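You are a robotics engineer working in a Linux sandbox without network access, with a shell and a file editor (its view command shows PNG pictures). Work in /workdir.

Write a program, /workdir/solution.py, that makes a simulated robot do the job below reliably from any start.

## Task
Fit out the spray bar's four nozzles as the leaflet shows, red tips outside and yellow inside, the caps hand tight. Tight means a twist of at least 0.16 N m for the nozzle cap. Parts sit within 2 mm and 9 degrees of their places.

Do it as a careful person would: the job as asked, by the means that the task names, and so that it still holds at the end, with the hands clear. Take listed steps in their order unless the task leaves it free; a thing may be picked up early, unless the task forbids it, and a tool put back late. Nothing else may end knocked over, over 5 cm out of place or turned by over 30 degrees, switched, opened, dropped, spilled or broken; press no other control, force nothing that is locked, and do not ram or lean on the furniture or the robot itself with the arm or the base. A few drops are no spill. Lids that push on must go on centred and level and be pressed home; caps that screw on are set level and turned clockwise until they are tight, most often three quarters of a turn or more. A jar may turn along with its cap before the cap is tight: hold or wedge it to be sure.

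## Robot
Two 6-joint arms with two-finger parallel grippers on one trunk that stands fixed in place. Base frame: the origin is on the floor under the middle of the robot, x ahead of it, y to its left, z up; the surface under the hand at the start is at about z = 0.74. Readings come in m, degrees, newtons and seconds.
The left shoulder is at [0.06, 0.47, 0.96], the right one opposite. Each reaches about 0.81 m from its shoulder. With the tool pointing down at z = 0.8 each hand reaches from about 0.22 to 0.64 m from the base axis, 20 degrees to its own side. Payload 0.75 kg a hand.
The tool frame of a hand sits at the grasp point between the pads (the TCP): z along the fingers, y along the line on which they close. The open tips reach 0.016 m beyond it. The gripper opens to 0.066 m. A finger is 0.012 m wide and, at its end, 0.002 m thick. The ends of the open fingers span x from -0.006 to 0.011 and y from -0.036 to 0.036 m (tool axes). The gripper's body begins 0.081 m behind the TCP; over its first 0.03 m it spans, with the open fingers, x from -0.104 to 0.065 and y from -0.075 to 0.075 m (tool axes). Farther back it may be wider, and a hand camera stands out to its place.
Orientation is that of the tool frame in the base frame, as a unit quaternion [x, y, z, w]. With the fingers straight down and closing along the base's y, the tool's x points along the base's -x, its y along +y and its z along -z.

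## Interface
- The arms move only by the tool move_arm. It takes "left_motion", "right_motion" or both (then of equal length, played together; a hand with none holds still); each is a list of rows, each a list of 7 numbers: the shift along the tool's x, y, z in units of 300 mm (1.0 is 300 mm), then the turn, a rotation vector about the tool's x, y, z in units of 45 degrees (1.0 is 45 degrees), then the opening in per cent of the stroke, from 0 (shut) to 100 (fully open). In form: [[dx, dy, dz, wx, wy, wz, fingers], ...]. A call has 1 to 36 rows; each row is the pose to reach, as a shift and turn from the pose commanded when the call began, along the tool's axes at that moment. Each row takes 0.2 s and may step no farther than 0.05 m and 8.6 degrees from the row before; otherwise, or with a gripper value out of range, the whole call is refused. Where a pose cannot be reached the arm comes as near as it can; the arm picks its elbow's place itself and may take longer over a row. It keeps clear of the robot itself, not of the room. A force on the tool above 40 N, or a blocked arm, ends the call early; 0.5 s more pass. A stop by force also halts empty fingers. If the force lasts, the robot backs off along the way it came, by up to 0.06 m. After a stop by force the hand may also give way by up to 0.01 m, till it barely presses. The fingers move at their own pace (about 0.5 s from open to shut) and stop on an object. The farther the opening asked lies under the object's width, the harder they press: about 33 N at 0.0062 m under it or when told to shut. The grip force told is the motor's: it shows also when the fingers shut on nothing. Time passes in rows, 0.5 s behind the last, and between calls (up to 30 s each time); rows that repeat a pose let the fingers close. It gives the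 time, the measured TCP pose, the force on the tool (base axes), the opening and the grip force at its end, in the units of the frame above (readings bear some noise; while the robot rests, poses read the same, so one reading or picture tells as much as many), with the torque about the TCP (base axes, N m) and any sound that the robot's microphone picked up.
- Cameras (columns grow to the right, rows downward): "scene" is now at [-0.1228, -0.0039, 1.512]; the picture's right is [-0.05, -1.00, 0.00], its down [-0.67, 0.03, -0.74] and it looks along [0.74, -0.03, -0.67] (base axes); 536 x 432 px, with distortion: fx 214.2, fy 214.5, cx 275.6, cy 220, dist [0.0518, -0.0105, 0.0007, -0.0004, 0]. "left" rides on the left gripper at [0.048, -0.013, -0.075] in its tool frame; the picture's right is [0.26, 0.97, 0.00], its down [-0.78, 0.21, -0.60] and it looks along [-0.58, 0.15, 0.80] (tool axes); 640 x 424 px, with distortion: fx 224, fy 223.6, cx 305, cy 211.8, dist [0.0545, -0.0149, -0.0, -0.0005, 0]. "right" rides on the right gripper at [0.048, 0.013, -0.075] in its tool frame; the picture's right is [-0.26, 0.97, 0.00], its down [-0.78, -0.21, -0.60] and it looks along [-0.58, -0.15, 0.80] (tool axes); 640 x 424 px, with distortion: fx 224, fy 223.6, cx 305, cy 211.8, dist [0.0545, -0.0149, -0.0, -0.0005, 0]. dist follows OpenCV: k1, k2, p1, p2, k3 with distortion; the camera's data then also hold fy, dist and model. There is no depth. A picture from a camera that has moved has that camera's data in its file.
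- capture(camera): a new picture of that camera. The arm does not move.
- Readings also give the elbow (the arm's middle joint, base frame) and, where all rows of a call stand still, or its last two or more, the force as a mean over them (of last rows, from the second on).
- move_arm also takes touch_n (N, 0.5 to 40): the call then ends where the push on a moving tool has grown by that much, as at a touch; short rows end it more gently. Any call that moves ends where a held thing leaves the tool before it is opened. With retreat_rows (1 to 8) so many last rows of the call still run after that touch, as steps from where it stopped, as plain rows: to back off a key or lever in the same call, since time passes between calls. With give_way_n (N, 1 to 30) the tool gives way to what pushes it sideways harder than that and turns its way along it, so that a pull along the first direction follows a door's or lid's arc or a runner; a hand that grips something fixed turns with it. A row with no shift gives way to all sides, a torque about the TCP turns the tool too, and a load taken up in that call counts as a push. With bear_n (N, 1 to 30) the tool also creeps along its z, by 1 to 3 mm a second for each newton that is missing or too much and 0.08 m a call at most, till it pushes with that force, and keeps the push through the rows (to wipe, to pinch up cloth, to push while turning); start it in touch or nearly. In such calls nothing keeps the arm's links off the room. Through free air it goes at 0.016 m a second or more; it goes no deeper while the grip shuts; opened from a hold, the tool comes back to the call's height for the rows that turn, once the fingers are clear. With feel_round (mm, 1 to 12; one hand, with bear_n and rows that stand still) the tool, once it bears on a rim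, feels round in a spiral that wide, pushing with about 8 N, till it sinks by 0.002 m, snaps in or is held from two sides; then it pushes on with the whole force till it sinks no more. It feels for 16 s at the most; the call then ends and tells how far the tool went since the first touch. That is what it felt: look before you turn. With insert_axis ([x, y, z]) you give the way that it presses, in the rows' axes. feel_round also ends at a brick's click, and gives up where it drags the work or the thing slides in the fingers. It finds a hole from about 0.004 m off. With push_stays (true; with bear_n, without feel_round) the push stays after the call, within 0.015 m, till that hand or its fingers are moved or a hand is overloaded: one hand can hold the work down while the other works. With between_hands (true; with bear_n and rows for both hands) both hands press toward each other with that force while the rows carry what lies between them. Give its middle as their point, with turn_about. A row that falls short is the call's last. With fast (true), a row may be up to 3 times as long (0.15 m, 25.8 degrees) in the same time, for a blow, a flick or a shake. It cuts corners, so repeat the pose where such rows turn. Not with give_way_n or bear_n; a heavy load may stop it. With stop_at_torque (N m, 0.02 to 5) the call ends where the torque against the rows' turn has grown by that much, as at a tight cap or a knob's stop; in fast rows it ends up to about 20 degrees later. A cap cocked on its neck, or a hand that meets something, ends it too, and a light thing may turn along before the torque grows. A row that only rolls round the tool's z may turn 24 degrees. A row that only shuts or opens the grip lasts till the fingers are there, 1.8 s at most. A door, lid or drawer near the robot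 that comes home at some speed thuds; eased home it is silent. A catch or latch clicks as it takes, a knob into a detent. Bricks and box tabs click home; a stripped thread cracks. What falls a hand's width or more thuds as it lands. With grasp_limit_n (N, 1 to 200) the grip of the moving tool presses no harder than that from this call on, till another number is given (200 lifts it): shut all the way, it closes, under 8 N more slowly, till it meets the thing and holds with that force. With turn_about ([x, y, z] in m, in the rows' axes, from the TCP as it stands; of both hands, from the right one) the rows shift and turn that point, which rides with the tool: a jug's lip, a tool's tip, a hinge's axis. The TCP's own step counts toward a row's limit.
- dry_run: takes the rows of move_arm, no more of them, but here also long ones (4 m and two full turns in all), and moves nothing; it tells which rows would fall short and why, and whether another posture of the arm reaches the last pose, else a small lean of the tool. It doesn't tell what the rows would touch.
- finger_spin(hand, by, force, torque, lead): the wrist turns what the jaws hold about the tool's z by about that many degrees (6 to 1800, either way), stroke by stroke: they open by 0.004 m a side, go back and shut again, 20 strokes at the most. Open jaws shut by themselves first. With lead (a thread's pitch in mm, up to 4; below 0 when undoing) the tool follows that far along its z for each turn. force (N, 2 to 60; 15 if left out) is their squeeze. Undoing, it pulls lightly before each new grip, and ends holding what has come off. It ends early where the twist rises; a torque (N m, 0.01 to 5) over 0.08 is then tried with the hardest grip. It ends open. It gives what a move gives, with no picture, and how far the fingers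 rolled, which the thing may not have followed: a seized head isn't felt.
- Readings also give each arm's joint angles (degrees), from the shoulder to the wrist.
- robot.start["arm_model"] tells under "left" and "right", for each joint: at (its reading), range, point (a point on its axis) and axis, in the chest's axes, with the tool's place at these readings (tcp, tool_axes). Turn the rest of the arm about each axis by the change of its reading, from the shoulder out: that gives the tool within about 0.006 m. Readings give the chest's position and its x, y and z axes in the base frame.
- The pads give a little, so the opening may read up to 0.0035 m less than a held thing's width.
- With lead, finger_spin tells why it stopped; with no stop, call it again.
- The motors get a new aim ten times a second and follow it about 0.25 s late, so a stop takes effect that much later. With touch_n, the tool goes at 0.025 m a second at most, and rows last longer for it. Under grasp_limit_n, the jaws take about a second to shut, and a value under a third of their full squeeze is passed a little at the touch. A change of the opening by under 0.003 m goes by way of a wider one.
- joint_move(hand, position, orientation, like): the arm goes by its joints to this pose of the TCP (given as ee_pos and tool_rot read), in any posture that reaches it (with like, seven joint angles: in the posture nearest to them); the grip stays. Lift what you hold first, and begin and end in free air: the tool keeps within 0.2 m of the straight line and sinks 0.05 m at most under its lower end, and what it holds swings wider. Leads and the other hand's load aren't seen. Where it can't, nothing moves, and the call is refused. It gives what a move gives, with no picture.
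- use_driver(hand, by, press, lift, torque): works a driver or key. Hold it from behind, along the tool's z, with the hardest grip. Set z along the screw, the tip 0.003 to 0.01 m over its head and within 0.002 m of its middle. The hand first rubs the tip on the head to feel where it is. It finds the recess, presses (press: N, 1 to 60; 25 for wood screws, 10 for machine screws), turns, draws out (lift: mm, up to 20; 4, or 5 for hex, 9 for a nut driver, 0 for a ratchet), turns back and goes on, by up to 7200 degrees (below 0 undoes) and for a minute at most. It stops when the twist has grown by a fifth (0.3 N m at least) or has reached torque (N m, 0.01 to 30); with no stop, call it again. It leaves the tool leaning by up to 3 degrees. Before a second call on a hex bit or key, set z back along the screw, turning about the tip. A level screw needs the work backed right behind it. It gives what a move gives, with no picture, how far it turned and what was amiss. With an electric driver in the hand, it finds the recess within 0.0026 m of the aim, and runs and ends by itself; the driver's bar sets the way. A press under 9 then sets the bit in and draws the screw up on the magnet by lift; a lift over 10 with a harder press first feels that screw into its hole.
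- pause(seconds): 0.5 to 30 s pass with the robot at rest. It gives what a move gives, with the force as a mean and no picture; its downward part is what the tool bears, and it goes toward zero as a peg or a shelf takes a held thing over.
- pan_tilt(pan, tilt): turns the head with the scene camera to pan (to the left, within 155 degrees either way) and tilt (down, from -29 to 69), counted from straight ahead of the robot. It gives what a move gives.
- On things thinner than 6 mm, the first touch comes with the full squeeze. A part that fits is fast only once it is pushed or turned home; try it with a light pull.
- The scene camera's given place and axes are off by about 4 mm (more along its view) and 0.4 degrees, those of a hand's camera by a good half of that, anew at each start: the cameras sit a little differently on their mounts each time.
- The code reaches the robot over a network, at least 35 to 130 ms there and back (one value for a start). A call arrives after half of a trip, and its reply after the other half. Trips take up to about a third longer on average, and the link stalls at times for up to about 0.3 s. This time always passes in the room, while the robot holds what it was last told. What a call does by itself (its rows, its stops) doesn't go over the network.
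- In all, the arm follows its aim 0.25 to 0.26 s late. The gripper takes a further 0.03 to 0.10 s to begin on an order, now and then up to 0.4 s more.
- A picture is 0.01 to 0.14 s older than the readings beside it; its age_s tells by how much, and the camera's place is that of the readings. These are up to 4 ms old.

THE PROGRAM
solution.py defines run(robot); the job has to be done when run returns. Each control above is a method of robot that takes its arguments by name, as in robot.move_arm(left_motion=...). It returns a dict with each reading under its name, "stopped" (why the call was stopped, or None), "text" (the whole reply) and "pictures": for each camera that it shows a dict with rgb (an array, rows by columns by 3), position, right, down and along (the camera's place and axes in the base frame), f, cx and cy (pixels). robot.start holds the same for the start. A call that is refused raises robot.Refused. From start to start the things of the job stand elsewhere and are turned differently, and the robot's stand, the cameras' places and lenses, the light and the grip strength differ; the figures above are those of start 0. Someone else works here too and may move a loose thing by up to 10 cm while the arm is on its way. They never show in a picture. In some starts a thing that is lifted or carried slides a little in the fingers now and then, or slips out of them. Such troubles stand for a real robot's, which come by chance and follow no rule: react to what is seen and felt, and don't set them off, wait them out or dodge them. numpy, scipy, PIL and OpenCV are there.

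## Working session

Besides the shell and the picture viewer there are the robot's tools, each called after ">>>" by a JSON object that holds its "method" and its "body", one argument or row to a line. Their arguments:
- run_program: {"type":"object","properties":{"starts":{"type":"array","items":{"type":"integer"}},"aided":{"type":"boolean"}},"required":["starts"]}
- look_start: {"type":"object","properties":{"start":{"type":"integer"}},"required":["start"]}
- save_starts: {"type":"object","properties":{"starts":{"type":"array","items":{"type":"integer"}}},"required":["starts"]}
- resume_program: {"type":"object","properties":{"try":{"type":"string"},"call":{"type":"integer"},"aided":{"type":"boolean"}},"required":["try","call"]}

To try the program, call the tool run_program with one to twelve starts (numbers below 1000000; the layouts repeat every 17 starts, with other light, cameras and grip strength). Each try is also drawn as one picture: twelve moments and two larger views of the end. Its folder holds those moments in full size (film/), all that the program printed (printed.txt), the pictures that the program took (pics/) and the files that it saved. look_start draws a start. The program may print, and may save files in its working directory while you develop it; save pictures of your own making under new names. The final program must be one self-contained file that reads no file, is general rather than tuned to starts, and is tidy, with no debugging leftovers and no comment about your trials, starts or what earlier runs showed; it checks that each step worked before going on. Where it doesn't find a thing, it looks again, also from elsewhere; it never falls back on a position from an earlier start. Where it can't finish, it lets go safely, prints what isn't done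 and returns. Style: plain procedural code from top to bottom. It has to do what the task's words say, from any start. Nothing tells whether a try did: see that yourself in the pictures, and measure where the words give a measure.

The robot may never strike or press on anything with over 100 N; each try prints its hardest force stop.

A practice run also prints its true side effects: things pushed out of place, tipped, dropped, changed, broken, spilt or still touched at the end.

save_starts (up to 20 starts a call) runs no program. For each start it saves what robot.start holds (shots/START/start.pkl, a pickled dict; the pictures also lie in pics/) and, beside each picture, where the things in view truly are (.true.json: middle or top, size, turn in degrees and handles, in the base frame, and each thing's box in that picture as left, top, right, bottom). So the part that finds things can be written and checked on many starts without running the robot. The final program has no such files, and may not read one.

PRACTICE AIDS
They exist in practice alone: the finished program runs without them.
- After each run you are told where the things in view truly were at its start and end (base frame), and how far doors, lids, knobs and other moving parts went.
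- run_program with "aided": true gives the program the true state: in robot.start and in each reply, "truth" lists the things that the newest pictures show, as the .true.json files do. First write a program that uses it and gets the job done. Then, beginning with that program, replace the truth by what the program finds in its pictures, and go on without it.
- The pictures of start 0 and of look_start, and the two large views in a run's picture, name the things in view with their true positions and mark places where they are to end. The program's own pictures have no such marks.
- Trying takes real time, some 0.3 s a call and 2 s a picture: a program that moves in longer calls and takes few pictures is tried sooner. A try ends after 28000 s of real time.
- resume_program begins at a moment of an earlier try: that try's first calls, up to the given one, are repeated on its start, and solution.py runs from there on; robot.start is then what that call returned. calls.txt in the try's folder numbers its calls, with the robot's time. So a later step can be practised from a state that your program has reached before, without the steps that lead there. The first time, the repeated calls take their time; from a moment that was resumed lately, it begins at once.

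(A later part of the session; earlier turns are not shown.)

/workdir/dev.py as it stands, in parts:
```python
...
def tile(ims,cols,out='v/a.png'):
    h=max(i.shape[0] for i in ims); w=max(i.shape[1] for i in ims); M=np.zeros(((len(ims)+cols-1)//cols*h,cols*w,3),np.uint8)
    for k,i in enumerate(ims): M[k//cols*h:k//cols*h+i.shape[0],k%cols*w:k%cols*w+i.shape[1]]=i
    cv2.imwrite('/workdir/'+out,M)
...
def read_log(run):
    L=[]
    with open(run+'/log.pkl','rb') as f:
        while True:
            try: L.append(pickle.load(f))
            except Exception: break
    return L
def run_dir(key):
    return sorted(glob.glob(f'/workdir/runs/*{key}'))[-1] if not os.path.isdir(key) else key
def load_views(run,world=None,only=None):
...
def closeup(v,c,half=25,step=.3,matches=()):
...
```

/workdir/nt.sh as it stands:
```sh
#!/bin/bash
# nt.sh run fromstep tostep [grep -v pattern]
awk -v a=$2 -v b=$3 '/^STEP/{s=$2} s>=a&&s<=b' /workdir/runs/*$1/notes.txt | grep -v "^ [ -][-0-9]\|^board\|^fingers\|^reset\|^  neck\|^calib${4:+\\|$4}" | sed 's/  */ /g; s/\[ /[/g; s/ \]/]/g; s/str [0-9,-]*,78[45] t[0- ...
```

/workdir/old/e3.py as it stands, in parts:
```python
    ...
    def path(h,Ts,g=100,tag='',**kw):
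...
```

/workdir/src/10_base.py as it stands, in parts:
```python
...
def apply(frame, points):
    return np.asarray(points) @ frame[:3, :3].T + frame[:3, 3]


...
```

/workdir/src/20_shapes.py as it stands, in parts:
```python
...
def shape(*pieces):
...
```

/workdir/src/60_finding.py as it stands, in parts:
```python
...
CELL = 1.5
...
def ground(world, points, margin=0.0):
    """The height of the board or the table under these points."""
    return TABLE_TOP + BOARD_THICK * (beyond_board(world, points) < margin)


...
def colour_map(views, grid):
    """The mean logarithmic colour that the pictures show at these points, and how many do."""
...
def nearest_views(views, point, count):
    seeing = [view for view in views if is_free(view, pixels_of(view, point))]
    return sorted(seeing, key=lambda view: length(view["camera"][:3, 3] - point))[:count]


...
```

```bash
cd /workdir && for r in runs/031_*; do echo $r; grep -A1 -B3 "pick .* core" $r/notes.txt | grep -v "refit\|^--\|direct" | sed 's/  */ /g' | cut -c1-110 | tr '\n' ' ' | sed 's/ touch/\ntouch/g'; echo; done; cat x/e18.py
```

```text
runs/031_start51
 pick left core [268. 33. -3.] err [ 0.04 -0.3 -0.82] 2 T:cor 490,435,747 t90 y-2  closed 13.5 [ 0.82 0.62 -0.42] 
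touch 1.46  pick left core [255 32 0] err [-0.45 -0.6 0.31] 2 T:cor 494,381,758 t0 y179  closed 13.5 [-0.61 0.37 0.08] 
touch 1.04  pick left core [180 24 0] err [-0.87 0.52 -1.17] 5 T:cor 289,234,744 t180 y106  closed 13.5 [-0.79 0.52 -0.21] 
touch 0.36  pick left core [30 32 0] err [ 0.59 0.58 -0.99] 3 T:cor 458,193,758 t0 y150  closed 13.5 [-0.2 0.01 -0.4 ]  pick left core [135. -28. 0.] err [-0.47 0.34 -0.29] 2 T:cor 530,65,805 t35 y49  closed 0.0 [-0.22 -1.74 1.7 ]  pick left core [ 3. 22. 0.] err [-0.15 -0.19 -0.79] 1 T:cor 530,65,804 t34 y46  closed 0.0 [-1.7 -1.24 0.01]  pick left core [283. 22. 0.] err [ 0.76 -0.73 0.7 ] 2 T:cor 530,64,803 t36 y42  closed 0.0 [ 1.09 1.09 -0.17]  pick left core [-57. 22. 0.] err [-0.15 -0.22 -0.33] 4 T:cor 530,65,803 t36 y41  closed 0.0 [-1.55 -2.19 -0.01] 
touch 0.69  pick right core [45 32 0] err [0.49 0.65 0.91] 3 T:cor 360,109,758 t0 y165  closed 13.5 [ 0.54 -0.1 0.03] 
runs/031_start52

touch 1.33  pick left core [225 32 0] err [-1.21 -0.27 -0.87] 2 T:cor 414,238,758 t0 y-151  closed 13.3 [-1.39 -0.51 -0.5 ] 
touch 0.34  pick right core [105 32 0] err [-0.27 -0.1 -0.77] 5 T:cor 314,21,758 t0 y7  closed 13.3 [ 0.19 -0.57 -0.47] 
touch 1.03  pick right core [ 0 32 0] err [-0.02 0.14 -0.62] 3 T:cor 445,-152,758 t0 y135  closed 13.5 [-0.15 -0.37 -0.42] 
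touch 0.68  pick right core [120 32 0] err [-0.93 -0.09 -0.32] 2 T:cor 366,-222,758 t0 y-47  closed 13.5 [0. 0. 0.] 
runs/031_start53

touch 0.98  pick left core [15 32 0] err [ 0.06 -0.14 -0.83] 2 T:cor 525,249,758 t0 y103  closed 13.5 [-0.1 -0. -0.2] 
touch 1.05  pick left core [195 32 0] err [-0.72 0.3 -0.5 ] 2 T:cor 371,176,758 t0 y-99  closed 13.5 [-1.82 0.82 -0.65] 
touch 0.93  pick left core [255 30 0] err [-0.66 -1.06 0.15] 3 T:cor 445,143,758 t0 y-147  closed 13.5 [-0.14 0.1 -0.09] 
touch 1.68  pick right core [30 37 0] err [ 0.2 0.15 -0.16] 5 T:cor 489,16,758 t0 y-143  closed 13.5 [-0.31 0. -0.51] 
touch 1.27  pick right core [105 32 0] err [ 0.55 1.02 -0.3 ] 1 T:cor 437,-20,758 t0 y-75  closed 13.5 [1.41 1.24 0.26] 
runs/031_start54

touch 1.15  pick left core [270 32 0] err [-0.18 -0.29 0.07] 1 T:cor 529,281,758 t0 y97  closed 13.3 [ 0.11 0.42 -0.33] 
touch 1.07  pick left core [105 32 0] err [-0. 0.08 -0.3 ] 5 T:cor 423,233,758 t0 y-99  closed 13.3 [ 0.54 -0. -0.14] 
touch 1.23  pick left core [ 0 30 -3] err [ 0.72 -0.01 0.38] 3 T:cor 542,82,758 t0 y36  closed 0.0 [ 2.01 -2.3 3.21] 
touch 0.88  pick left core [ 0 30 -3] err [ 0.31 0.24 -0.06] 3 T:cor 546,80,758 t0 y39 HINDRANCE stopped in row 1 (left hand): the held thing left the tool; the commanded pose is now the measured o 
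touch 0.9  pick left core [180 -15 3] err [0.23 0.04 2.9 ] 2 T:cor 546,80,758 t0 y42  pick left core [180 -15 3] err [ 1.27 -0.18 0.01] 1 T:cor 546,80,758 t0 y42  closed 13.3 [ 0.44 0.48 -0.4 ] 
touch 1.03  pick right core [30 37 0] err [-0.03 0.08 -0.38] 3 T:cor 436,47,758 t0 y-103  closed 13.3 [-0.05 -0.84 -0.84] 
touch 0.7  pick right core [105 32 0] err [-1.2 -0.29 -0.8 ] 1 T:cor 410,-2,758 t0 y-30  closed 13.3 [-0.09 0.01 -0.3 ] 
runs/031_start55

touch 1.6  pick left core [195 32 0] err [-0.92 0.55 -0.57] 1 T:cor 346,406,744 t0 y-118  closed 13.6 [ 0.09 0.01 -0.01] 
touch 0.61  pick left core [210 32 0] err [-0.22 0.13 -0.39] 2 T:cor 442,349,758 t0 y-67  closed 0.0 [0.65 1.42 0.52] 
touch 0.58  pick left core [90 32 0] err [-0.11 0.94 0.22] 2 T:cor 424,333,758 t0 y-25  closed 13.3 [-0.43 0.41 -0.08] 
touch 1.0  pick left core [195 32 0] err [-0.41 0.14 -0.57] 2 T:cor 322,322,758 t0 y-109  closed 13.6 [ 0.12 -0.03 -0.09] 
touch 0.88  pick right core [75 24 0] err [-0.02 0.5 -0.15] 2 T:cor 345,64,758 t0 y93  closed 13.6 [-0.67 -0.5 -0.72] 
runs/031_start56

touch 0.4  pick left core [180 32 0] err [-0.21 -0.25 -0.99] 1 T:cor 371,178,758 t0 y-43  closed 13.4 [ 0.83 -0.71 -0.42]  pick left core [361. 8. -3.] err [ 0.35 -0.29 -0.17] 2 T:cor 347,89,747 t38 y29  closed 14.0 [ 0.68 -0.63 0.5 ] 
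touch 0.63  pick left core [270 32 0] err [ 0.83 0.02 -0.47] 5 T:cor 437,132,758 t0 y64  closed 13.4 [-0.37 0.31 -0.73] 
touch 1.13  pick right core [ 0 37 0] err [-0.38 -0.09 -0.94] 5 T:cor 478,-181,758 t0 y17  closed 13.4 [ 0.29 -0.77 -0.25] 
touch 1.39  pick right core [90 32 0] err [0.51 0.48 0.81] 2 T:cor 544,-199,758 t0 y69  closed 13.4 [-0.11 0.12 0.21] 
runs/031_start57

touch 0.94  pick left core [180 32 0] err [-0.3 0.02 0.05] 2 T:cor 307,186,758 t0 y178  closed 13.4 [ 0.08 -0.1 -0.08] 
touch 0.97  pick left core [225 32 0] err [ 0.12 -0.28 0.02] 4 T:cor 408,61,758 t0 y100  closed 13.4 [ 1.54 -0.67 -0.37] 
touch 1.16  pick right core [90 32 0] err [-0.07 0.72 -0.73] 1 T:cor 345,48,758 t0 y-97  closed 13.4 [-0.11 0.21 -0.09] 
touch 1.19  pick right core [75 32 0] err [-0.57 0.16 -1.54] 5 T:cor 401,85,758 t0 y-53  closed 0.0 [0.91 1.38 1.79] 
touch 0.88  pick right core [30 37 0] err [-0.07 0.31 -0.62] 2 T:cor 393,86,758 t0 y-62  closed 13.4 [-0.67 0.72 -0.35]  pick right core [178. -15. 3.] err [-0.01 -1.03 -0.78] 4 T:cor 297,-244,747 t29 y168  closed 13.4 [-0.78 -0.41 -0.53] 
touch 0.95  pick right core [345 32 0] err [ 0.41 0.52 -0.01] 2 T:cor 359,-71,758 t0 y57  closed 13.6 [0.22 0. 0.12] 
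runs/031_start61

runs/031_start66

touch 1.69  pick left core [225 32 0] err [-0.74 -0.9 0.19] 1 T:cor 378,67,758 t0 y-45  closed 13.5 [-0.25 -0.53 -0.29]  pick left core [-178. -15. 3.] err [ 1.05 -0.41 -0.43] 2 T:cor 300,34,747 t90 y-87  closed 13.2 [ 0.14 -0.43 -0. ] 
touch 1.76  pick left core [270 32 0] err [ 0.83 0.45 -0.96] 1 T:cor 373,111,758 t0 y36  closed 13.2 [ 0.95 -0.05 -0.33] 
touch 1.36  pick right core [15 32 0] err [-0.32 -0.77 -0.87] 3 T:cor 482,-86,758 t0 y171  closed 13.2 [ 0. -1.42 -0.1 ] 
touch 1.49  pick right core [90 32 0] err [0.36 0.72 0.08] 2 T:cor 402,-135,758 t0 y51  closed 13.2 [0.1 0. 0. ] 
runs/031_start67

touch 0.94  pick left core [255 32 0] err [-0.3 -0.19 -0.57] 2 T:cor 381,263,758 t0 y-18  closed 0.0 [-0.71 0.43 -1.05] 
touch 0.76  pick left core [15 32 0] err [ 0.92 -0.48 -0.92] 1 T:cor 553,245,758 t0 y14  closed 0.0 [ 1.56 -1.13 0.59]  pick left core [175. -28. 3.] err [ 0.31 -0.43 0.53] 2 T:cor 347,79,747 t36 y-28  closed 13.6 [ 0.43 -0.28 0.19] 
touch 1.15  pick left core [270 32 0] err [-0.26 0.16 -0.88] 4 T:cor 411,111,758 t0 y135  closed 13.3 [-0.09 0.24 -0.24] 
touch 1.36  pick right core [15 41 0] err [-0.65 -0.51 -0.49] 2 T:cor 443,3,758 t0 y-54  closed 13.3 [-0.44 0.35 -0.45] 
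def tr(top):
    T=[t for t in LOG[-1]['reply'].get('truth',[]) if 'core' in t['name'] and t['centre'][2]>.8 and length(np.array(t['centre'][:2])*1000-top[:2])<20]
    return (round(T[0]['centre'][2]*1000),min(T[0]['tilt'],180-T[0]['tilt'])) if T else (0,0)
def run(robot):
    global CARRY_FORCE
    world = {"robot": robot, "arms": {hand: make_arm(robot.start, hand) for hand in HANDS},"board": None, "parts": [], "done": 0,"calls":0}
    take_stock(world); keep(world,'t0'); rng=np.random.default_rng(int(world['board'][1,3]*1000)%100000)
    V=[(-8,10),(-8,30),(-13,10),(-13,30)]; k0=int(rng.integers(4))
    for n in range(12):
        SLANT['core'],CARRY_FORCE=V[(n+k0)%4]
        try:
            index=int(rng.integers(4)); cores=[p for p in world['parts'] if p['kind']=='core' and p['score']>.6 and is_level(p)]
            leans={h:fitting_leans(world,a,'core',index) for h,a in world['arms'].items()}
            rng.shuffle(cores)
            for part in cores:
                arm,value,grasp=best_grasp(world,part,leans)
                if value>4: break
            else: continue
            pick(world,arm,part,grasp)
            for k in range(4):
                top,foot=hover(world,arm,index)
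                if top is None: break
                t0=tr(top)[1]; above=shifted(grip_pose(arm),8*Z); off=rng.normal(0,.7,2); ahead=unit(grip_pose(arm)[:3,2]*(1,1,0))
                ok=lower_in(world,arm,'core',top+off[0]*ahead+off[1]*np.cross(Z,ahead),foot); z,t=tr(top)
                note('RES',SLANT['core'],CARRY_FORCE,int(ok),t0,z,t,off[0],off[1],arm['width'])
                glide(world,arm,above,pace=4)
                if abs(t-t0)>7: break
            set_down(world,arm,part['place'][:3,3])
        except RuntimeError as e:
            note('TROUBLE',SLANT['core'],CARRY_FORCE,e); clear_hands(world); world['parts']=[p for p in world['parts'] if p is not part]
```

```bash
cd /workdir && for n in 027 028 029 030 031; do for k in core red yellow strainer cap; do echo -n "$n $k: "; cat runs/${n}_*/notes.txt | grep -A1 "pick .* $k .* t\(0\|180\) " | grep "closed\|HINDR" | awk '{n++; if($1!="closed"||$2<6)m++} END{printf "%d/%d   ", m, n}'; done; echo; done; git log --oneline 2>/dev/null | head -3; grep -n "CARRY_FORCE\|PICK_FORCE" -r runs/030_*/solution.py | head -5; ls runs/030_* | head -20
```

```text
027 core: 0/0   027 red: 0/1   027 yellow: 0/0   027 strainer: 0/0   027 cap: 0/2   
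028 core: 0/32   028 red: 0/23   028 yellow: 0/14   028 strainer: 0/28   028 cap: 0/32   
029 core: 2/53   029 red: 0/5   029 yellow: 0/13   029 strainer: 0/34   029 cap: 0/0   
030 core: 2/68   030 red: 0/0   030 yellow: 0/0   030 strainer: 0/0   030 cap: 0/0   
031 core: 6/43   031 red: 0/18   031 yellow: 0/18   031 strainer: 0/40   031 cap: 0/36   
runs/030_start51/solution.py:1209:CARRY_FORCE = 10
runs/030_start51/solution.py:1292:    set_fingers(world, arm, 0, grasp_limit_n=CARRY_FORCE)
runs/030_start51/solution.py:1625:    global CARRY_FORCE
runs/030_start51/solution.py:1630:        SLANT['core'],CARRY_FORCE=V[(n+k0)%4]
runs/030_start51/solution.py:1645:                note('RES',SLANT['core'],CARRY_FORCE,int(ok),t0,z,t,off[0],off[1],arm['width'])
runs/030_start51:
calls.txt
film
film.png
log.pkl
notes.txt
pics
printed.txt
solution.py
t0.pkl

runs/030_start52:
calls.txt
film
film.png
log.pkl
notes.txt
pics
printed.txt
solution.py
```

```bash
cd /workdir && cat t15.py; python3 t15.py 031_start67:s4:62:381,263,758 031_start67:t4:92:553,245,758
```

```text
from dev import *
# t15.py run pkl n:x,y,z ... close-ups
ims=[]
for spec in sys.argv[1:]:
    r,pk,ns,c=spec.split(':'); run=run_dir(r); w=pickle.load(open(f'{run}/{pk}.pkl','rb'))
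    for v in load_views(run,w,only=[int(n) for n in ns.split(',')]): ims.append(np.clip(closeup(v,np.array(eval(c),float),float(os.environ.get('H',30)),float(os.environ.get('H',30))/110)*1.4,0,255).astype(np.uint8))
tile(ims,int(os.environ.get('C',6)))
```

```bash
cd /workdir && sed -n 1278,1296p runs/030_start51/solution.py; grep -B3 "closed 0.0" runs/029_*/notes.txt runs/030_*/notes.txt | grep -v refit | cut -c6-150 | sed 's/  */ /g' | grep -B1 -A1 " t0 \| t180 "
```

```text
    for tries_left in (3, 2, 1, 0):
        view = sight(world, arm)
        refit_part(world, view, part)
        grip = view["to_arm"] @ grasp_on(part, grasp)
        felt = (level - grip[2, 3] if exact else 0.0) * Z
        was = true(part["place"][:3, 3])  #dev
        error = settle(world, arm, grip[:3, 3] + felt, tolerance=1.3)
        note("  pick", arm["hand"], kind, np.round(grasp), "err", error, world["settles"], was)  #dev
        if length(error[:2]) > 3 or error[2] < -2.5:
            raise RuntimeError(f"the fingers did not get down to a {kind}")
        if not tries_left or error[2] < (1.0 if exact else 2.2):
            break
        come_again(world, arm, shifted(grip, felt))
    before = grip_pose(arm)  #dev
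    set_fingers(world, arm, 0, grasp_limit_n=CARRY_FORCE)
    note("  closed", arm["width"], (grip_pose(arm) - before)[:3, 3])  #dev
    if not 6 < arm["width"] < 2 * RADII[kind] + 2.5:
        raise RuntimeError(f"the fingers missed a {kind}")
    held = inverse(grip_pose(arm)) @ shifted(view["to_arm"], felt) @ part["place"]

029_start46/notes.txt- pick left core [280. 40. 0.] err [ 0.66 -0.81 2.71] 5 T:str 480,-35,784 t0 y-3;cor 480,-35,809 t26 y163
029_start46/notes.txt- pick left core [280. 40. 0.] err [ 0.33 -0.96 0.75] 2 T:str 480,-35,784 t0 y-3;cor 480,-35,809 t26 y163
029_start46/notes.txt: closed 0.0 [-1.46 -1.08 -0.03]
--
030_start58/notes.txt- touch 1.32
030_start58/notes.txt- pick left core [300 32 0] err [-0.3 0. -1.27] 5 T:cor 544,326,758 t0 y-88
030_start58/notes.txt: closed 0.0 [ 1.81 -1.33 2.19]
--
030_start62/notes.txt- touch 1.31
030_start62/notes.txt- pick right core [345 32 0] err [-0.35 -0.84 -2.04] 5 T:cor 516,-136,758 t0 y-63
030_start62/notes.txt: closed 0.0 [0.6 0.71 0.9 ]
```

View /workdir/v/a.png

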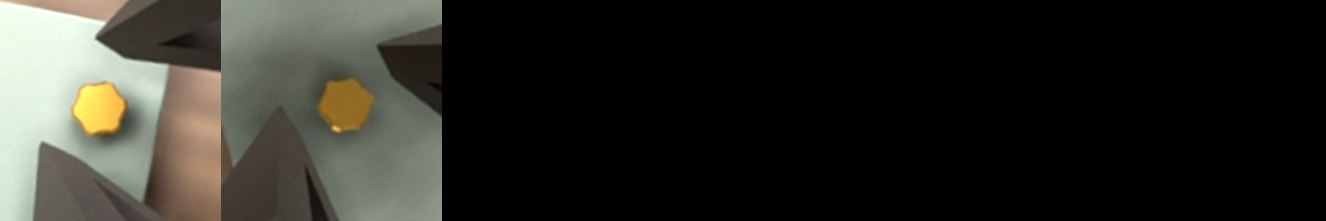

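```bash
cd /workdir && cat runs/028_*/notes.txt runs/029_*/notes.txt | grep -A1 "pick .* core .* t\(0\|180\) " | grep closed | awk '{print $2}' | sort -n | uniq -c | tr '\n' ';'; echo; grep -h "TROUBLE" runs/030_*/notes.txt | grep "^TROUBLE -" | cut -c1-100; cat > t31.py <<'E'
import re,glob,numpy as np
np.set_printoptions(precision=1,suppress=True,linewidth=200)
# overlap of pad with the core, from the foot found in hand
for f in sorted(glob.glob('runs/03[01]_*/notes.txt')):
    L=open(f).read().split('\n'); out=[]; cur=None
    for l in L:
        m=re.match(r'  pick (\w+) core \[ *([-\d.]+) +([-\d.]+) .* t(0|180) ',l)
        if m: cur=(m[1][0],float(m[3]))
        elif l.startswith('  pick'): cur=None
        m=re.match(r'   top .* foot \[(.*?)\] err',l)
        if m and cur:
            x,y,z=map(float,m[1].split()); a=np.radians(cur[1]); up=np.array([np.sin(a),-np.cos(a)]); fw=np.array([np.cos(a),np.sin(a)])
            d=np.array([-5.24,0])-[x,z]; out.append('%s%+.1f/%.1f'%(cur[0],d@fw,8-d@up)); cur=None
    print(f[5:16],*out)
E
python3 t31.py
```

```text
      1 0.0;      1 0.4;      1 13.1;      3 13.7;     31 13.8;     25 13.9;     15 14.0;      8 14.1;
TROUBLE -8 10 a core is not where it was
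TROUBLE -8 10 the robot reports: stopped in row 7 (left hand): the held thing left the tool; the com
TROUBLE -13 30 a core is not where it was
TROUBLE -8 30 a core is not where it was
TROUBLE -8 30 a pose is out of the right arm's reach
TROUBLE -8 30 the fingers missed a core
TROUBLE -13 10 a pose is out of the right arm's reach
TROUBLE -13 30 a pose is out of the left arm's reach
TROUBLE -13 30 a pose is out of the left arm's reach
TROUBLE -13 10 a pose is out of the right arm's reach
TROUBLE -13 10 the robot reports: stopped in row 12 (right hand): the held thing left the tool; the 
TROUBLE -13 30 a pose is out of the right arm's reach
TROUBLE -13 10 a pose is out of the left arm's reach
TROUBLE -13 30 the fingers missed a core
TROUBLE -13 10 a pose is out of the right arm's reach
030_start51 l-0.5/2.7 l+1.3/2.2 l-0.9/3.2 l-3.0/3.4 l+1.4/4.3 l-0.9/3.2 l-2.1/2.4 l-1.5/2.7 l-2.1/3.1 l-1.0/3.2
030_start52 r-0.3/2.7 l-1.0/2.2 l-2.2/3.4 l-1.3/4.1 l-2.4/3.2 r+0.5/3.3 r-0.6/2.8 l-0.9/3.1 r-0.9/2.9 r-1.0/3.0 l-1.0/3.0
030_start53 l-0.4/2.4 l-0.1/3.2 l-2.6/3.2 l-1.5/3.9 l+0.2/2.8 r-1.7/2.9 l-1.0/2.6 r+0.8/2.8 l-1.4/2.9 l-1.8/2.3
030_start58 r-0.6/3.7 l-0.5/3.1 r-1.3/2.2 r-0.9/0.9 l-1.6/3.4 l-3.3/3.4 l+2.0/2.4 l-2.5/4.1 l-1.6/2.9 r-0.3/4.5 l-1.6/3.9
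030_start60 r-1.7/3.5 l-0.2/3.3 l-1.6/2.3 r-1.3/2.5 r-2.3/4.1 r-0.7/2.5 r-1.6/2.2 r-0.3/4.8 r+0.2/1.3 r-1.6/3.2 l-0.8/2.6 l-1.1/2.0
030_start62 l-0.5/3.0 r+1.2/2.7 l-0.3/3.2 l-1.1/2.6 l-2.6/3.4 l-1.9/2.9 r-1.0/3.0 r-1.5/4.9 l-1.6/3.0 l-0.3/2.3 l-1.5/3.1
031_start51 l-1.3/3.3 l-1.2/2.1 l-1.1/2.5 r-1.1/4.0
031_start52 l-1.4/2.9 r-1.5/2.9 r-0.1/2.9 r-0.6/2.8
031_start53 l-1.1/2.5 l+0.5/3.3 r-2.3/3.7 r-1.5/2.7
031_start54 l-2.2/3.6 l+0.8/2.9 r-1.4/3.7 r-0.6/2.7
031_start55 l-0.6/2.6 l-1.0/3.5 l-0.9/2.7 r-1.8/3.6
031_start56 l-1.1/2.5 l-1.8/3.4 r+0.1/2.5 r+0.0/3.7
031_start57 l-0.3/3.2 l-2.2/3.6 r-2.4/3.1 r+0.3/3.3
031_start61
031_start66 l-1.1/3.6 l-1.4/2.5 r-0.4/2.3 r-2.6/3.3
031_start67 l-0.4/2.5 r-1.1/3.4
```

```bash
cd /workdir && ./nt.sh 031_start54 11 11 "^call" | sed 's/ blu .*//' | head -50; echo; ./nt.sh 031_start61 0 3 "^call\|^   top\|in hand" | sed 's/^parts.* cap [0-9.]* t[0-9]*/parts/' | head -70
```

```text
STEP 11 red 3 call 529 time 1013.9
 inspect red [184, 185, 186, 187] 0.5 [342.3 -223.3 743.6] tilt 166.5 141.9 T:red 346,-223,748 t0
 direct -inf
 indirect -10.62
HINDRANCE right hand out of reach, approached as far as the arm can row 27 (row 27: the arm would meet the robot's body; short by 0.019 m and 0.0 degr
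TROUBLE the robot reports: right hand out of reach, approached as far as the arm can
parts red 0.6 t163
 inspect red [216, 217, 218, 219] 0.6 [344.1 -224.0 740.2] tilt 162.4 2.6 T:red 346,-223,748 t0
 direct -inf
 indirect -inf
TROUBLE a red is out of reach
parts red 0.6 t164
 inspect red [248, 249, 250, 251] 0.6 [344.5 -223.0 741.0] tilt 166.9 -0.6 T:red 346,-223,748 t0
 direct -inf
 indirect -15.09
 refit 252 0.2 [-3.9 -0.9 0.0]
TROUBLE a red is not where it was
parts red 0.6 t164
 inspect red [281, 282, 283, 284] 0.5 [343.0 -223.2 743.] tilt 171.4 -19.5 T:red 346,-223,748 t0
 direct -inf
 indirect -14.55
 refit 285 0.2 [2.6 -0.0 0.0]
TROUBLE a red is not where it was
parts red 0.6 t0
 inspect red [314, 315, 316, 317] 0.6 [342.8 -223.9 743.5] tilt 165.7 -144.2 T:red 346,-223,748 t0
 direct -inf
 indirect -14.54
HINDRANCE right hand out of reach, approached as far as the arm can row 14 (row 14: the arm would meet the robot's body; short by 0.018 m and 0.0 degr
TROUBLE the robot reports: right hand out of reach, approached as far as the arm can
parts red 0.6 t162
 inspect red [346, 347, 348, 349] 0.6 [343.9 -224.0 740.9] tilt 166.4 -3.4 T:red 346,-223,748 t0
 direct -inf
 indirect -19.31
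 refit 350 0.2 [-3.5 -0.8 0.0]
TROUBLE a red is not where it was

STEP 0 strainer 0 call 0 time None
parts cap 
 inspect strainer [31, 32, 33] 0.6 [470.3 393.7 746.6] tilt 86.5 63.0 T:str 467,398,746 t83
 direct -inf
 indirect 10.66
 refit 34 0.5 [-0.6 -1.3 -0.]
 refit 35 0.5 [0.3 0.2 0.0]
 pick left strainer [243. 33. 0.] err [0.8 0.1 -0.7] 1 T:str 467,398,746 t83
 closed 14.0 [-0.4 0.4 -0.5]
 set down [360.7 146.5 761.5] tilt 90.3 gap 0.1 [0.0 -0.5 0.1]
 direct 12.0
 refit 37 0.0 [0. 0. -0.0]
TROUBLE a strainer is not where it was
parts cap 
 inspect strainer [68, 69, 70, 71] 0.5 [379.3 198.8 760.3] tilt 82.3 134.1 T:str 379,203,760 t83
 direct -inf
 indirect 8.18
 refit 72 0.4 [0.4 -0.5 -0.0]
 refit 73 0.4 [-0.4 0.5 -0.2]
 pick left strainer [292. 40. 0.] err [-0.6 -0.5 -0.6] 2 T:str 379,203,760 t83
 closed 13.6 [0.1 -0.1 0.1]
 set down [412.2 55.2 766.] tilt 8.3 gap -0.5 [-0.4 0.3 -0.8]
 inspect strainer [75, 76, 77] 0.6 [277.4 154.0 747.4] tilt 81.0 -162.9 T:str 277,156,746 t83
 direct -inf
 indirect 0.2
 refit 78 0.6 [-0.0 -0.5 -0.0]
 refit 79 0.7 [0.1 0.2 -0.0]
 pick left strainer [-163. 8. 0.] err [0.1 0.2 -1.] 3 T:str 277,156,746 t83
 closed 14.0 [0.2 0.1 -0.1]
 set down [361.4 206.7 761.5] tilt 90.1 gap -0.8 [1.1 -0.6 -0.5]
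 inspect strainer [81, 82, 83, 84] 0.5 [361.6 206.8 760.4] tilt 77.3 -142.7 T:str 361,211,760 t83
 direct -inf
 indirect 11.94
 refit 85 0.7 [0.3 0.1 -0.0]
 refit 86 0.6 [-0.4 -0.3 -0.2]
 pick left strainer [37. 33. 0.] err [0.6 0.6 -0.5] 1 T:str 361,211,760 t83
 closed 14.0 [0.4 -0.2 0.0]
 set down [362.5 205.7 766.] tilt 11.2 gap -0.5 [-0.4 0.2 -0.9]
 direct 12.0
 refit 88 0.8 [1.0 -0.2 0.]
 refit 89 0.9 [-0.0 0.2 -0.]
 pick left strainer [270 32 0] err [-0.2 -0.1 -0.8] 2 T:str 363,210,766 t0
 closed 14.0 [0.8 -1.0 0.4]
 down strainer 0 [-0.2 0.1 -19.6] left 1.3 92 T:str 530,195,801 t1
 open 93 T:
 on neck 94 strainer 0.7 [0.0 0.1 -1.4] other 0.3 [0.6 -1.0 32.3] 52.2 T:
STEP 1 strainer 1 call 256 time 553.2
 inspect strainer [96, 97, 98, 99] 0.5 [361.3 146.5 760.9] tilt 85.9 53.4 T:str 361,151,760 t83
 direct -inf
 indirect 10.85
 refit 100 0.4 [-0.7 -0.5 -0.0]
 refit 101 0.3 [0.1 -0.3 -0.1]
 pick left strainer [233. 40. 0.] err [-0.0 0.0 -0.7] 4 T:str 361,151,760 t83
 closed 14.0 [-0.4 0.0 -0.0]
 set down [360.9 145.4 766.] tilt 2.9 gap 1.6 [-0.1 0.3 0.4]
 direct 12.0
 refit 103 0.9 [-0.3 -0.2 0.]
 refit 104 0.9 [0.0 -0.1 0.]
 pick left strainer [270 32 0] err [-0.2 0.7 -0.7] 3 T:str 361,149,766 t0
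 closed 14.0 [-0.3 0.1 -0.2]
 down strainer 0 [0.3 -0.2 -18.3] left 1.2 107 T:str 531,105,802 t0
 open 108 T:
 on neck 109 strainer 0.7 [0.2 -0.2 -0.9] other 0.4 [2.2 1.6 15.1] 85.6 T:
STEP 2 strainer 2 call 311 time 676.9
 direct 12.0
 refit 111 0.3 [-0.0 -2.4 -0.]
TROUBLE a strainer is not where it was
parts cap 
 inspect strainer [142, 143, 144, 145] 0.5 [411.8 43.7 760.2] tilt 81.3 -54.3 T:str 413,48,760 t83
 direct -inf
```

```bash
cd /workdir; ./nt.sh 031_start61 2 3 "^call\|^   top\|in hand\|refit\|direct\|open\|down str" | sed 's/^parts.* cap [0-9.]* t[0-9]*/parts/' | tail -n +4 | cut -c1-120; echo; ./nt.sh 031_start55 0 3 "^call\|^   top\|in hand\|refit\|direct\|open\|down str\|on neck\|closed" | cut -c1-120 | grep -v ^parts; grep "^parts" runs/031_start55/notes.txt | sed 's/.* cap [0-9.]* t[0-9]*//' | head -7; C=6 python3 t15.py 031_start54:s11:184,185,186,187,252,285:346,-223,748
```

```text
 inspect strainer [142, 143, 144, 145] 0.5 [411.8 43.7 760.2] tilt 81.3 -54.3 T:str 413,48,760 t83
 pick right strainer [103. 33. 0.] err [0.7 0.9 1.4] 1 T:str 413,48,760 t83
 closed 13.6 [0.4 0.1 -0.0]
 set down [357.4 -48.5 766.] tilt 6.6 gap -2.1 [0.5 0.3 0.1]
 pick left strainer [225 32 0] err [-0.1 -0.2 -0.7] 2 T:str 316,1,766 t0
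 closed 14.0 [0.3 -0.6 -0.5]
 on neck 155 strainer 0.7 [0.1 -0.0 -0.8] other 0.3 [1.7 -2.7 15.8] 74.2 T:
STEP 3 strainer 3 call 431 time 940.6
TROUBLE a strainer is not where it was
parts cap 
 inspect strainer [188, 189, 190] 0.5 [365.7 -45.4 760.9] tilt 85.9 35.2 T:str 369,-41,760 t83
 pick left strainer [238. 40. 0.] err [-0.3 -0.2 -0.3] 2 T:str 369,-41,760 t83
 closed 13.6 [-1.2 0.5 -0.1]
 set down [359.0 -49.8 766.] tilt 33.2 gap 7.3 [0.0 -0.1 0.4]
TROUBLE a strainer is not where it was
parts cap 
TROUBLE no loose strainer was found
parts cap 
TROUBLE no loose strainer was found
parts cap 
TROUBLE no loose strainer was found
parts cap 
TROUBLE no loose strainer was found

STEP 0 strainer 0 call 0 time None
TROUBLE a strainer is not where it was
 inspect strainer [62, 63, 64, 65] 0.5 [460.8 305.0 760.3] tilt 82.0 76.0 T:str 462,304,760 t83
 pick left strainer [241. 33. -3.] err [-0.7 -0.2 -0.3] 2 T:str 462,304,760 t83
 set down [357.8 151.3 766.] tilt 38.2 gap 6.1 [-0.4 -0.2 0.2]
 inspect strainer [69, 70, 71] 0.6 [270.1 227.4 746.5] tilt 80.3 -162.1 T:str 272,227,746 t83
 pick left strainer [-162. 8. 0.] err [0.4 -0.5 -0.9] 2 T:str 272,227,746 t83
 set down [398.8 62.3 761.5] tilt 92.2 gap -0.0 [0.7 -1.1 0.0]
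TROUBLE a strainer is not where it was
 inspect strainer [106, 107, 108, 109] 0.5 [360.5 148. 760.1] tilt 80.4 -81.1 T:str 363,147,760 t83
 pick left strainer [99. 33. 0.] err [0.0 0.2 -0.7] 5 T:str 363,147,760 t83
 set down [360.1 151.3 766.] tilt 11.7 gap -1.2 [-0.6 -0.2 -0.6]
 pick left strainer [225 32 0] err [-0.5 -0.1 -0.5] 2 T:str 364,151,766 t0
STEP 1 strainer 1 call 314 time 678.0
 pick left strainer [300 37 0] err [-0.3 -0.0 -0.6] 2 T:str 481,-67,766 t0
STEP 2 strainer 2 call 341 time 741.5
 inspect strainer [129, 130, 131, 132] 0.7 [304.3 -87.7 766.0] tilt 0.0 20.5 T:str 306,-89,766 t0
 pick right strainer [195 32 0] err [-1.1 -0.4 -0.3] 2 T:str 306,-89,766 t0
STEP 3 strainer 3 call 375 time 824.8
TROUBLE no loose strainer was found
TROUBLE no loose strainer was found
TROUBLE no loose strainer was found
 inspect strainer [231, 232, 233, 234] 0.5 [399.2 62.3 760.8] tilt 79.7 -151.4 T:str 401,61,760 t83
 pick left strainer [29. 33. 0.] err [0.8 -0.6 0.7] 3 T:str 401,61,760 t83
 set down [399.0 46.3 766.] tilt 10.5 gap -1.0 [-0.0 0.1 -0.6]
 pick right strainer [105 32 0] err [-0.9 0.4 1.0] 2 T:str 401,47,766 t0
 str 0.73 t0 str 0.70 t0 str 0.74 t0 str 0.51 t79 str 0.43 t180
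 str 0.69 t0 str 0.73 t0 str 0.49 t79 str 0.57 t86
 str 0.70 t0 str 0.73 t0 str 0.59 t77


 str 0.68 t78
```

View /workdir/v/a.png

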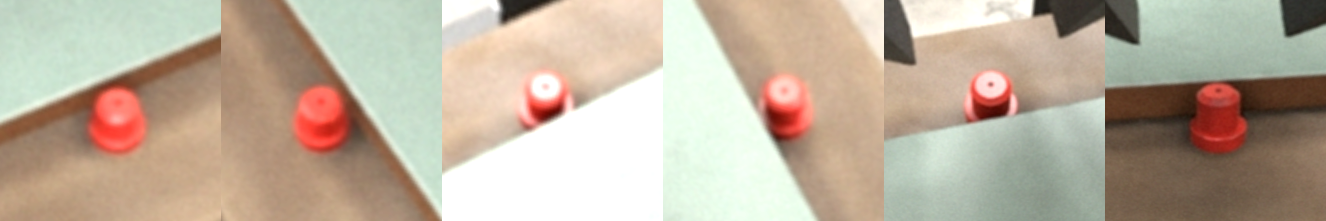

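```bash
cd /workdir && grep -h -B1 "set down" runs/031_start{55,57,61}/notes.txt runs/02[78]_*/notes.txt | grep -A1 "T:str" | grep -v "^--" | sed 's/  */ /g' | paste - - | cut -c1-175; grep -B3 -m1 TROUBLE runs/031_start55/notes.txt | cut -c1-150; grep -B5 -m1 TROUBLE runs/031_start57/notes.txt | cut -c1-150
```

```text
 in hand 68 0.41 [-6.27 -0.67 -2.15] turn -41.21 T:str 361,155,779 t23 y-32	 set down [357.86 151.31 766. ] tilt 38.29 gap 6.17 [-0.46 -0.28 0.24]
 in hand 74 0.67 [-0.99 0.09 0.36] turn -2.23 T:str 400,61,774 t94 y132	 set down [398.85 62.3 761.54] tilt 92.23 gap -0.05 [ 0.75 -1.1 0.07]
 in hand 112 0.63 [ 0.54 0.21 -0.06] turn 11.54 T:str 363,151,777 t6 y-122	 set down [360.17 151.37 766. ] tilt 11.7 gap -1.2 [-0.65 -0.22 -0.68]
 in hand 237 0.67 [0.08 0.12 1.09] turn 9.18 T:str 399,45,778 t5 y83	 set down [399.06 46.36 766. ] tilt 10.55 gap -1.06 [-0.03 0.11 -0.6 ]
 in hand 36 0.5 [ 0.63 -0.02 0.56] turn 0.36 T:str 363,150,774 t85 y125	 set down [360.78 146.57 761.5 ] tilt 90.36 gap 0.11 [ 0.04 -0.5 0.13]
 in hand 74 0.34 [-0.08 -0.3 0.21] turn 0.9 T:str 410,62,777 t21 y-31	 set down [412.2 55.25 766. ] tilt 8.39 gap -0.59 [-0.48 0.3 -0.85]
 in hand 80 0.69 [-1.09 -0.17 2.05] turn -0.16 T:str 362,210,775 t92 y-59	 set down [361.42 206.76 761.5 ] tilt 90.16 gap -0.82 [ 1.17 -0.65 -0.53]
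 in hand 87 0.55 [-0.19 0.15 -0.25] turn 11.19 T:str 363,210,776 t7 y-15	 set down [362.5 205.75 766. ] tilt 11.27 gap -0.51 [-0.44 0.27 -0.96]
 in hand 102 0.65 [-1.27 0.19 -1.47] turn -5.76 T:str 361,149,780 t2 y-152	 set down [360.97 145.45 766. ] tilt 2.92 gap 1.67 [-0.18 0.33 0.48]
 in hand 148 0.29 [ 1.97 -0.05 0.15] turn 0.74 T:str 359,-47,776 t19 y52	 set down [357.41 -48.59 766. ] tilt 6.67 gap -2.14 [0.55 0.37 0.1 ]
 in hand 193 0.35 [-5.61 0.76 -6.25] turn -32.2 T:str 364,-45,779 t15 y-85	 set down [359.07 -49.87 766. ] tilt 33.22 gap 7.39 [ 0.06 -0.12 0.48]
 in hand 44 0.73 [-2.59 0.31 1.77] turn -11.93 T:str 412,59,773 t84 y-77	 set down [411.12 54.06 761.5 ] tilt 77.98 gap -1.45 [ 0.55 0.92 -0.87]
 in hand 51 0.69 [ 0.29 -0.58 1.43] turn 1.87 T:str 359,-44,777 t8 y-10	 set down [358.17 -47.95 766. ] tilt 2.79 gap -0.79 [ 0.54 -0.67 -0.95]
 in hand 40 0.61 [-1.03 -0.01 1.13] turn -4.03 T:str 362,149,774 t94 y135	 set down [361.23 151.71 761.5 ] tilt 94.04 gap -0.61 [-0.18 0.4 -1.53]
 in hand 47 0.69 [-1.37 0.51 4.35] turn -1.04 T:str 361,150,776 t1 y28	 set down [357.84 152.45 766. ] tilt 1.41 gap -1.88 [ 0.53 -1.16 -0.89]
 in hand 57 0.76 [0.38 0.03 0.11] turn -1.69 T:str 361,7,777 t2 y82	 set down [359.93 6.77 766. ] tilt 1.84 gap -0.15 [ 0.57 0.02 -0.41]
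call 71
  direct 12.0
  refit 31 0.0 [ 0.    0.   -0.09]
TROUBLE a strainer is not where it was
  indirect -28.09
  refit 64 0.78 [ 0.67  0.83 -0.  ]
  refit 65 0.74 [-0.17  0.37  0.01]
  pick right strainer [345  30  -3] err [ 0.27  0.28 -0.44] 2 T:str 531,-174,801 t8 y23
  closed 18.8 [ 0.46 -1.48  0.28]
TROUBLE the fingers missed a strainer
```

```bash
cd /workdir
cat >> dev.py <<'E'
def survey_of(key,which):
    """world and views of the which-th survey of a run (groups of looks between scene captures)"""
    run=run_dir(key); pics=sorted([os.path.basename(f) for f in glob.glob(run+'/pics/*.png') if not os.path.basename(f).startswith('000_')],key=lambda f:int(f.split('_')[0]))
    n=0; starts=[]
    for p in pics:
        if p.endswith('scene.png'): starts.append(n)
        else: n+=1
    L=[e for e in read_log(run) if e['kind']=='look']; a=starts[which]; b=a; hands=[]
    while b<len(L) and L[b]['width']>60 and not (hands and hands[-1]=='right' and (L[b]['hand']=='left' or L[b]['call']-L[b-1]['call']>3 and len(hands)>24)): hands.append(L[b]['hand']); b+=1
    w=pickle.load(open(run+'/t0.pkl','rb')); T={}
    for e in L[a:b]:
        for t in e['reply'].get('truth',[]):
            if 'centre' in t and any(k in t['name'] for k in ('nozzle','swirl','spray tip')): T[(t['name'],tuple(np.round(t['centre'],3)))]=t
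    return w,load_views(run,w,only=range(a+1,b+1)),list(T.values())
E
cat > t32.py <<'E'
from dev import *
ims=[]
for spec in sys.argv[1:]:
    key,which=spec.split(':'); world,views,T=survey_of(key,int(which))
    cells = np.stack(np.mgrid[-205:170:CELL, -600:560:CELL], axis=-1)
    grid = apply(world["board"], np.dstack([cells, np.zeros(cells.shape[:2])])); grid[..., 2] = ground(world, grid, 1.0)
    M=colour_map(views,grid+6*Z)[0]
    for t in T:
        if 'strainer' in t['name'] and 60<t['tilt']<120:
            c=np.array(t['centre'])*1000; i,j=np.unravel_index(np.linalg.norm(grid[...,:2]-c[:2],axis=-1).argmin(),grid.shape[:2])
            print(spec,len(views),c,M[i-1:i+2,j-1:j+2].mean((0,1))-np.median(M[max(0,i-12):i+13,j-12:j+13].reshape(-1,3),0))
            im=np.clip((np.exp(M)-15)*1.2,0,255).astype(np.uint8)[...,::-1]; ims.append(cv2.resize(cv2.getRectSubPix(np.ascontiguousarray(im),(55,55),(float(j),float(i))),None,fx=4,fy=4))
            for v in nearest_views(views,c,4): ims.append(np.clip(closeup(v,c,30,30/110)*1.2,0,255).astype(np.uint8))
tile(ims,5)
E
python3 t32.py 031_start55:3 031_start61:5 031_start61:1
```

```text
031_start55:3 30 [401.  61. 760.] [0.23 0.13 0.13]
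031_start61:5 30 [357. -44. 760.] [-0.12 -0.19 -0.2 ]
031_start61:1 30 [361. 151. 760.] [0.26 0.18 0.21]
031_start61:1 30 [379. 203. 760.] [ 0.02 -0.07 -0.07]
031_start61:1 30 [277. 156. 746.] [0.31 0.42 0.5 ]
```

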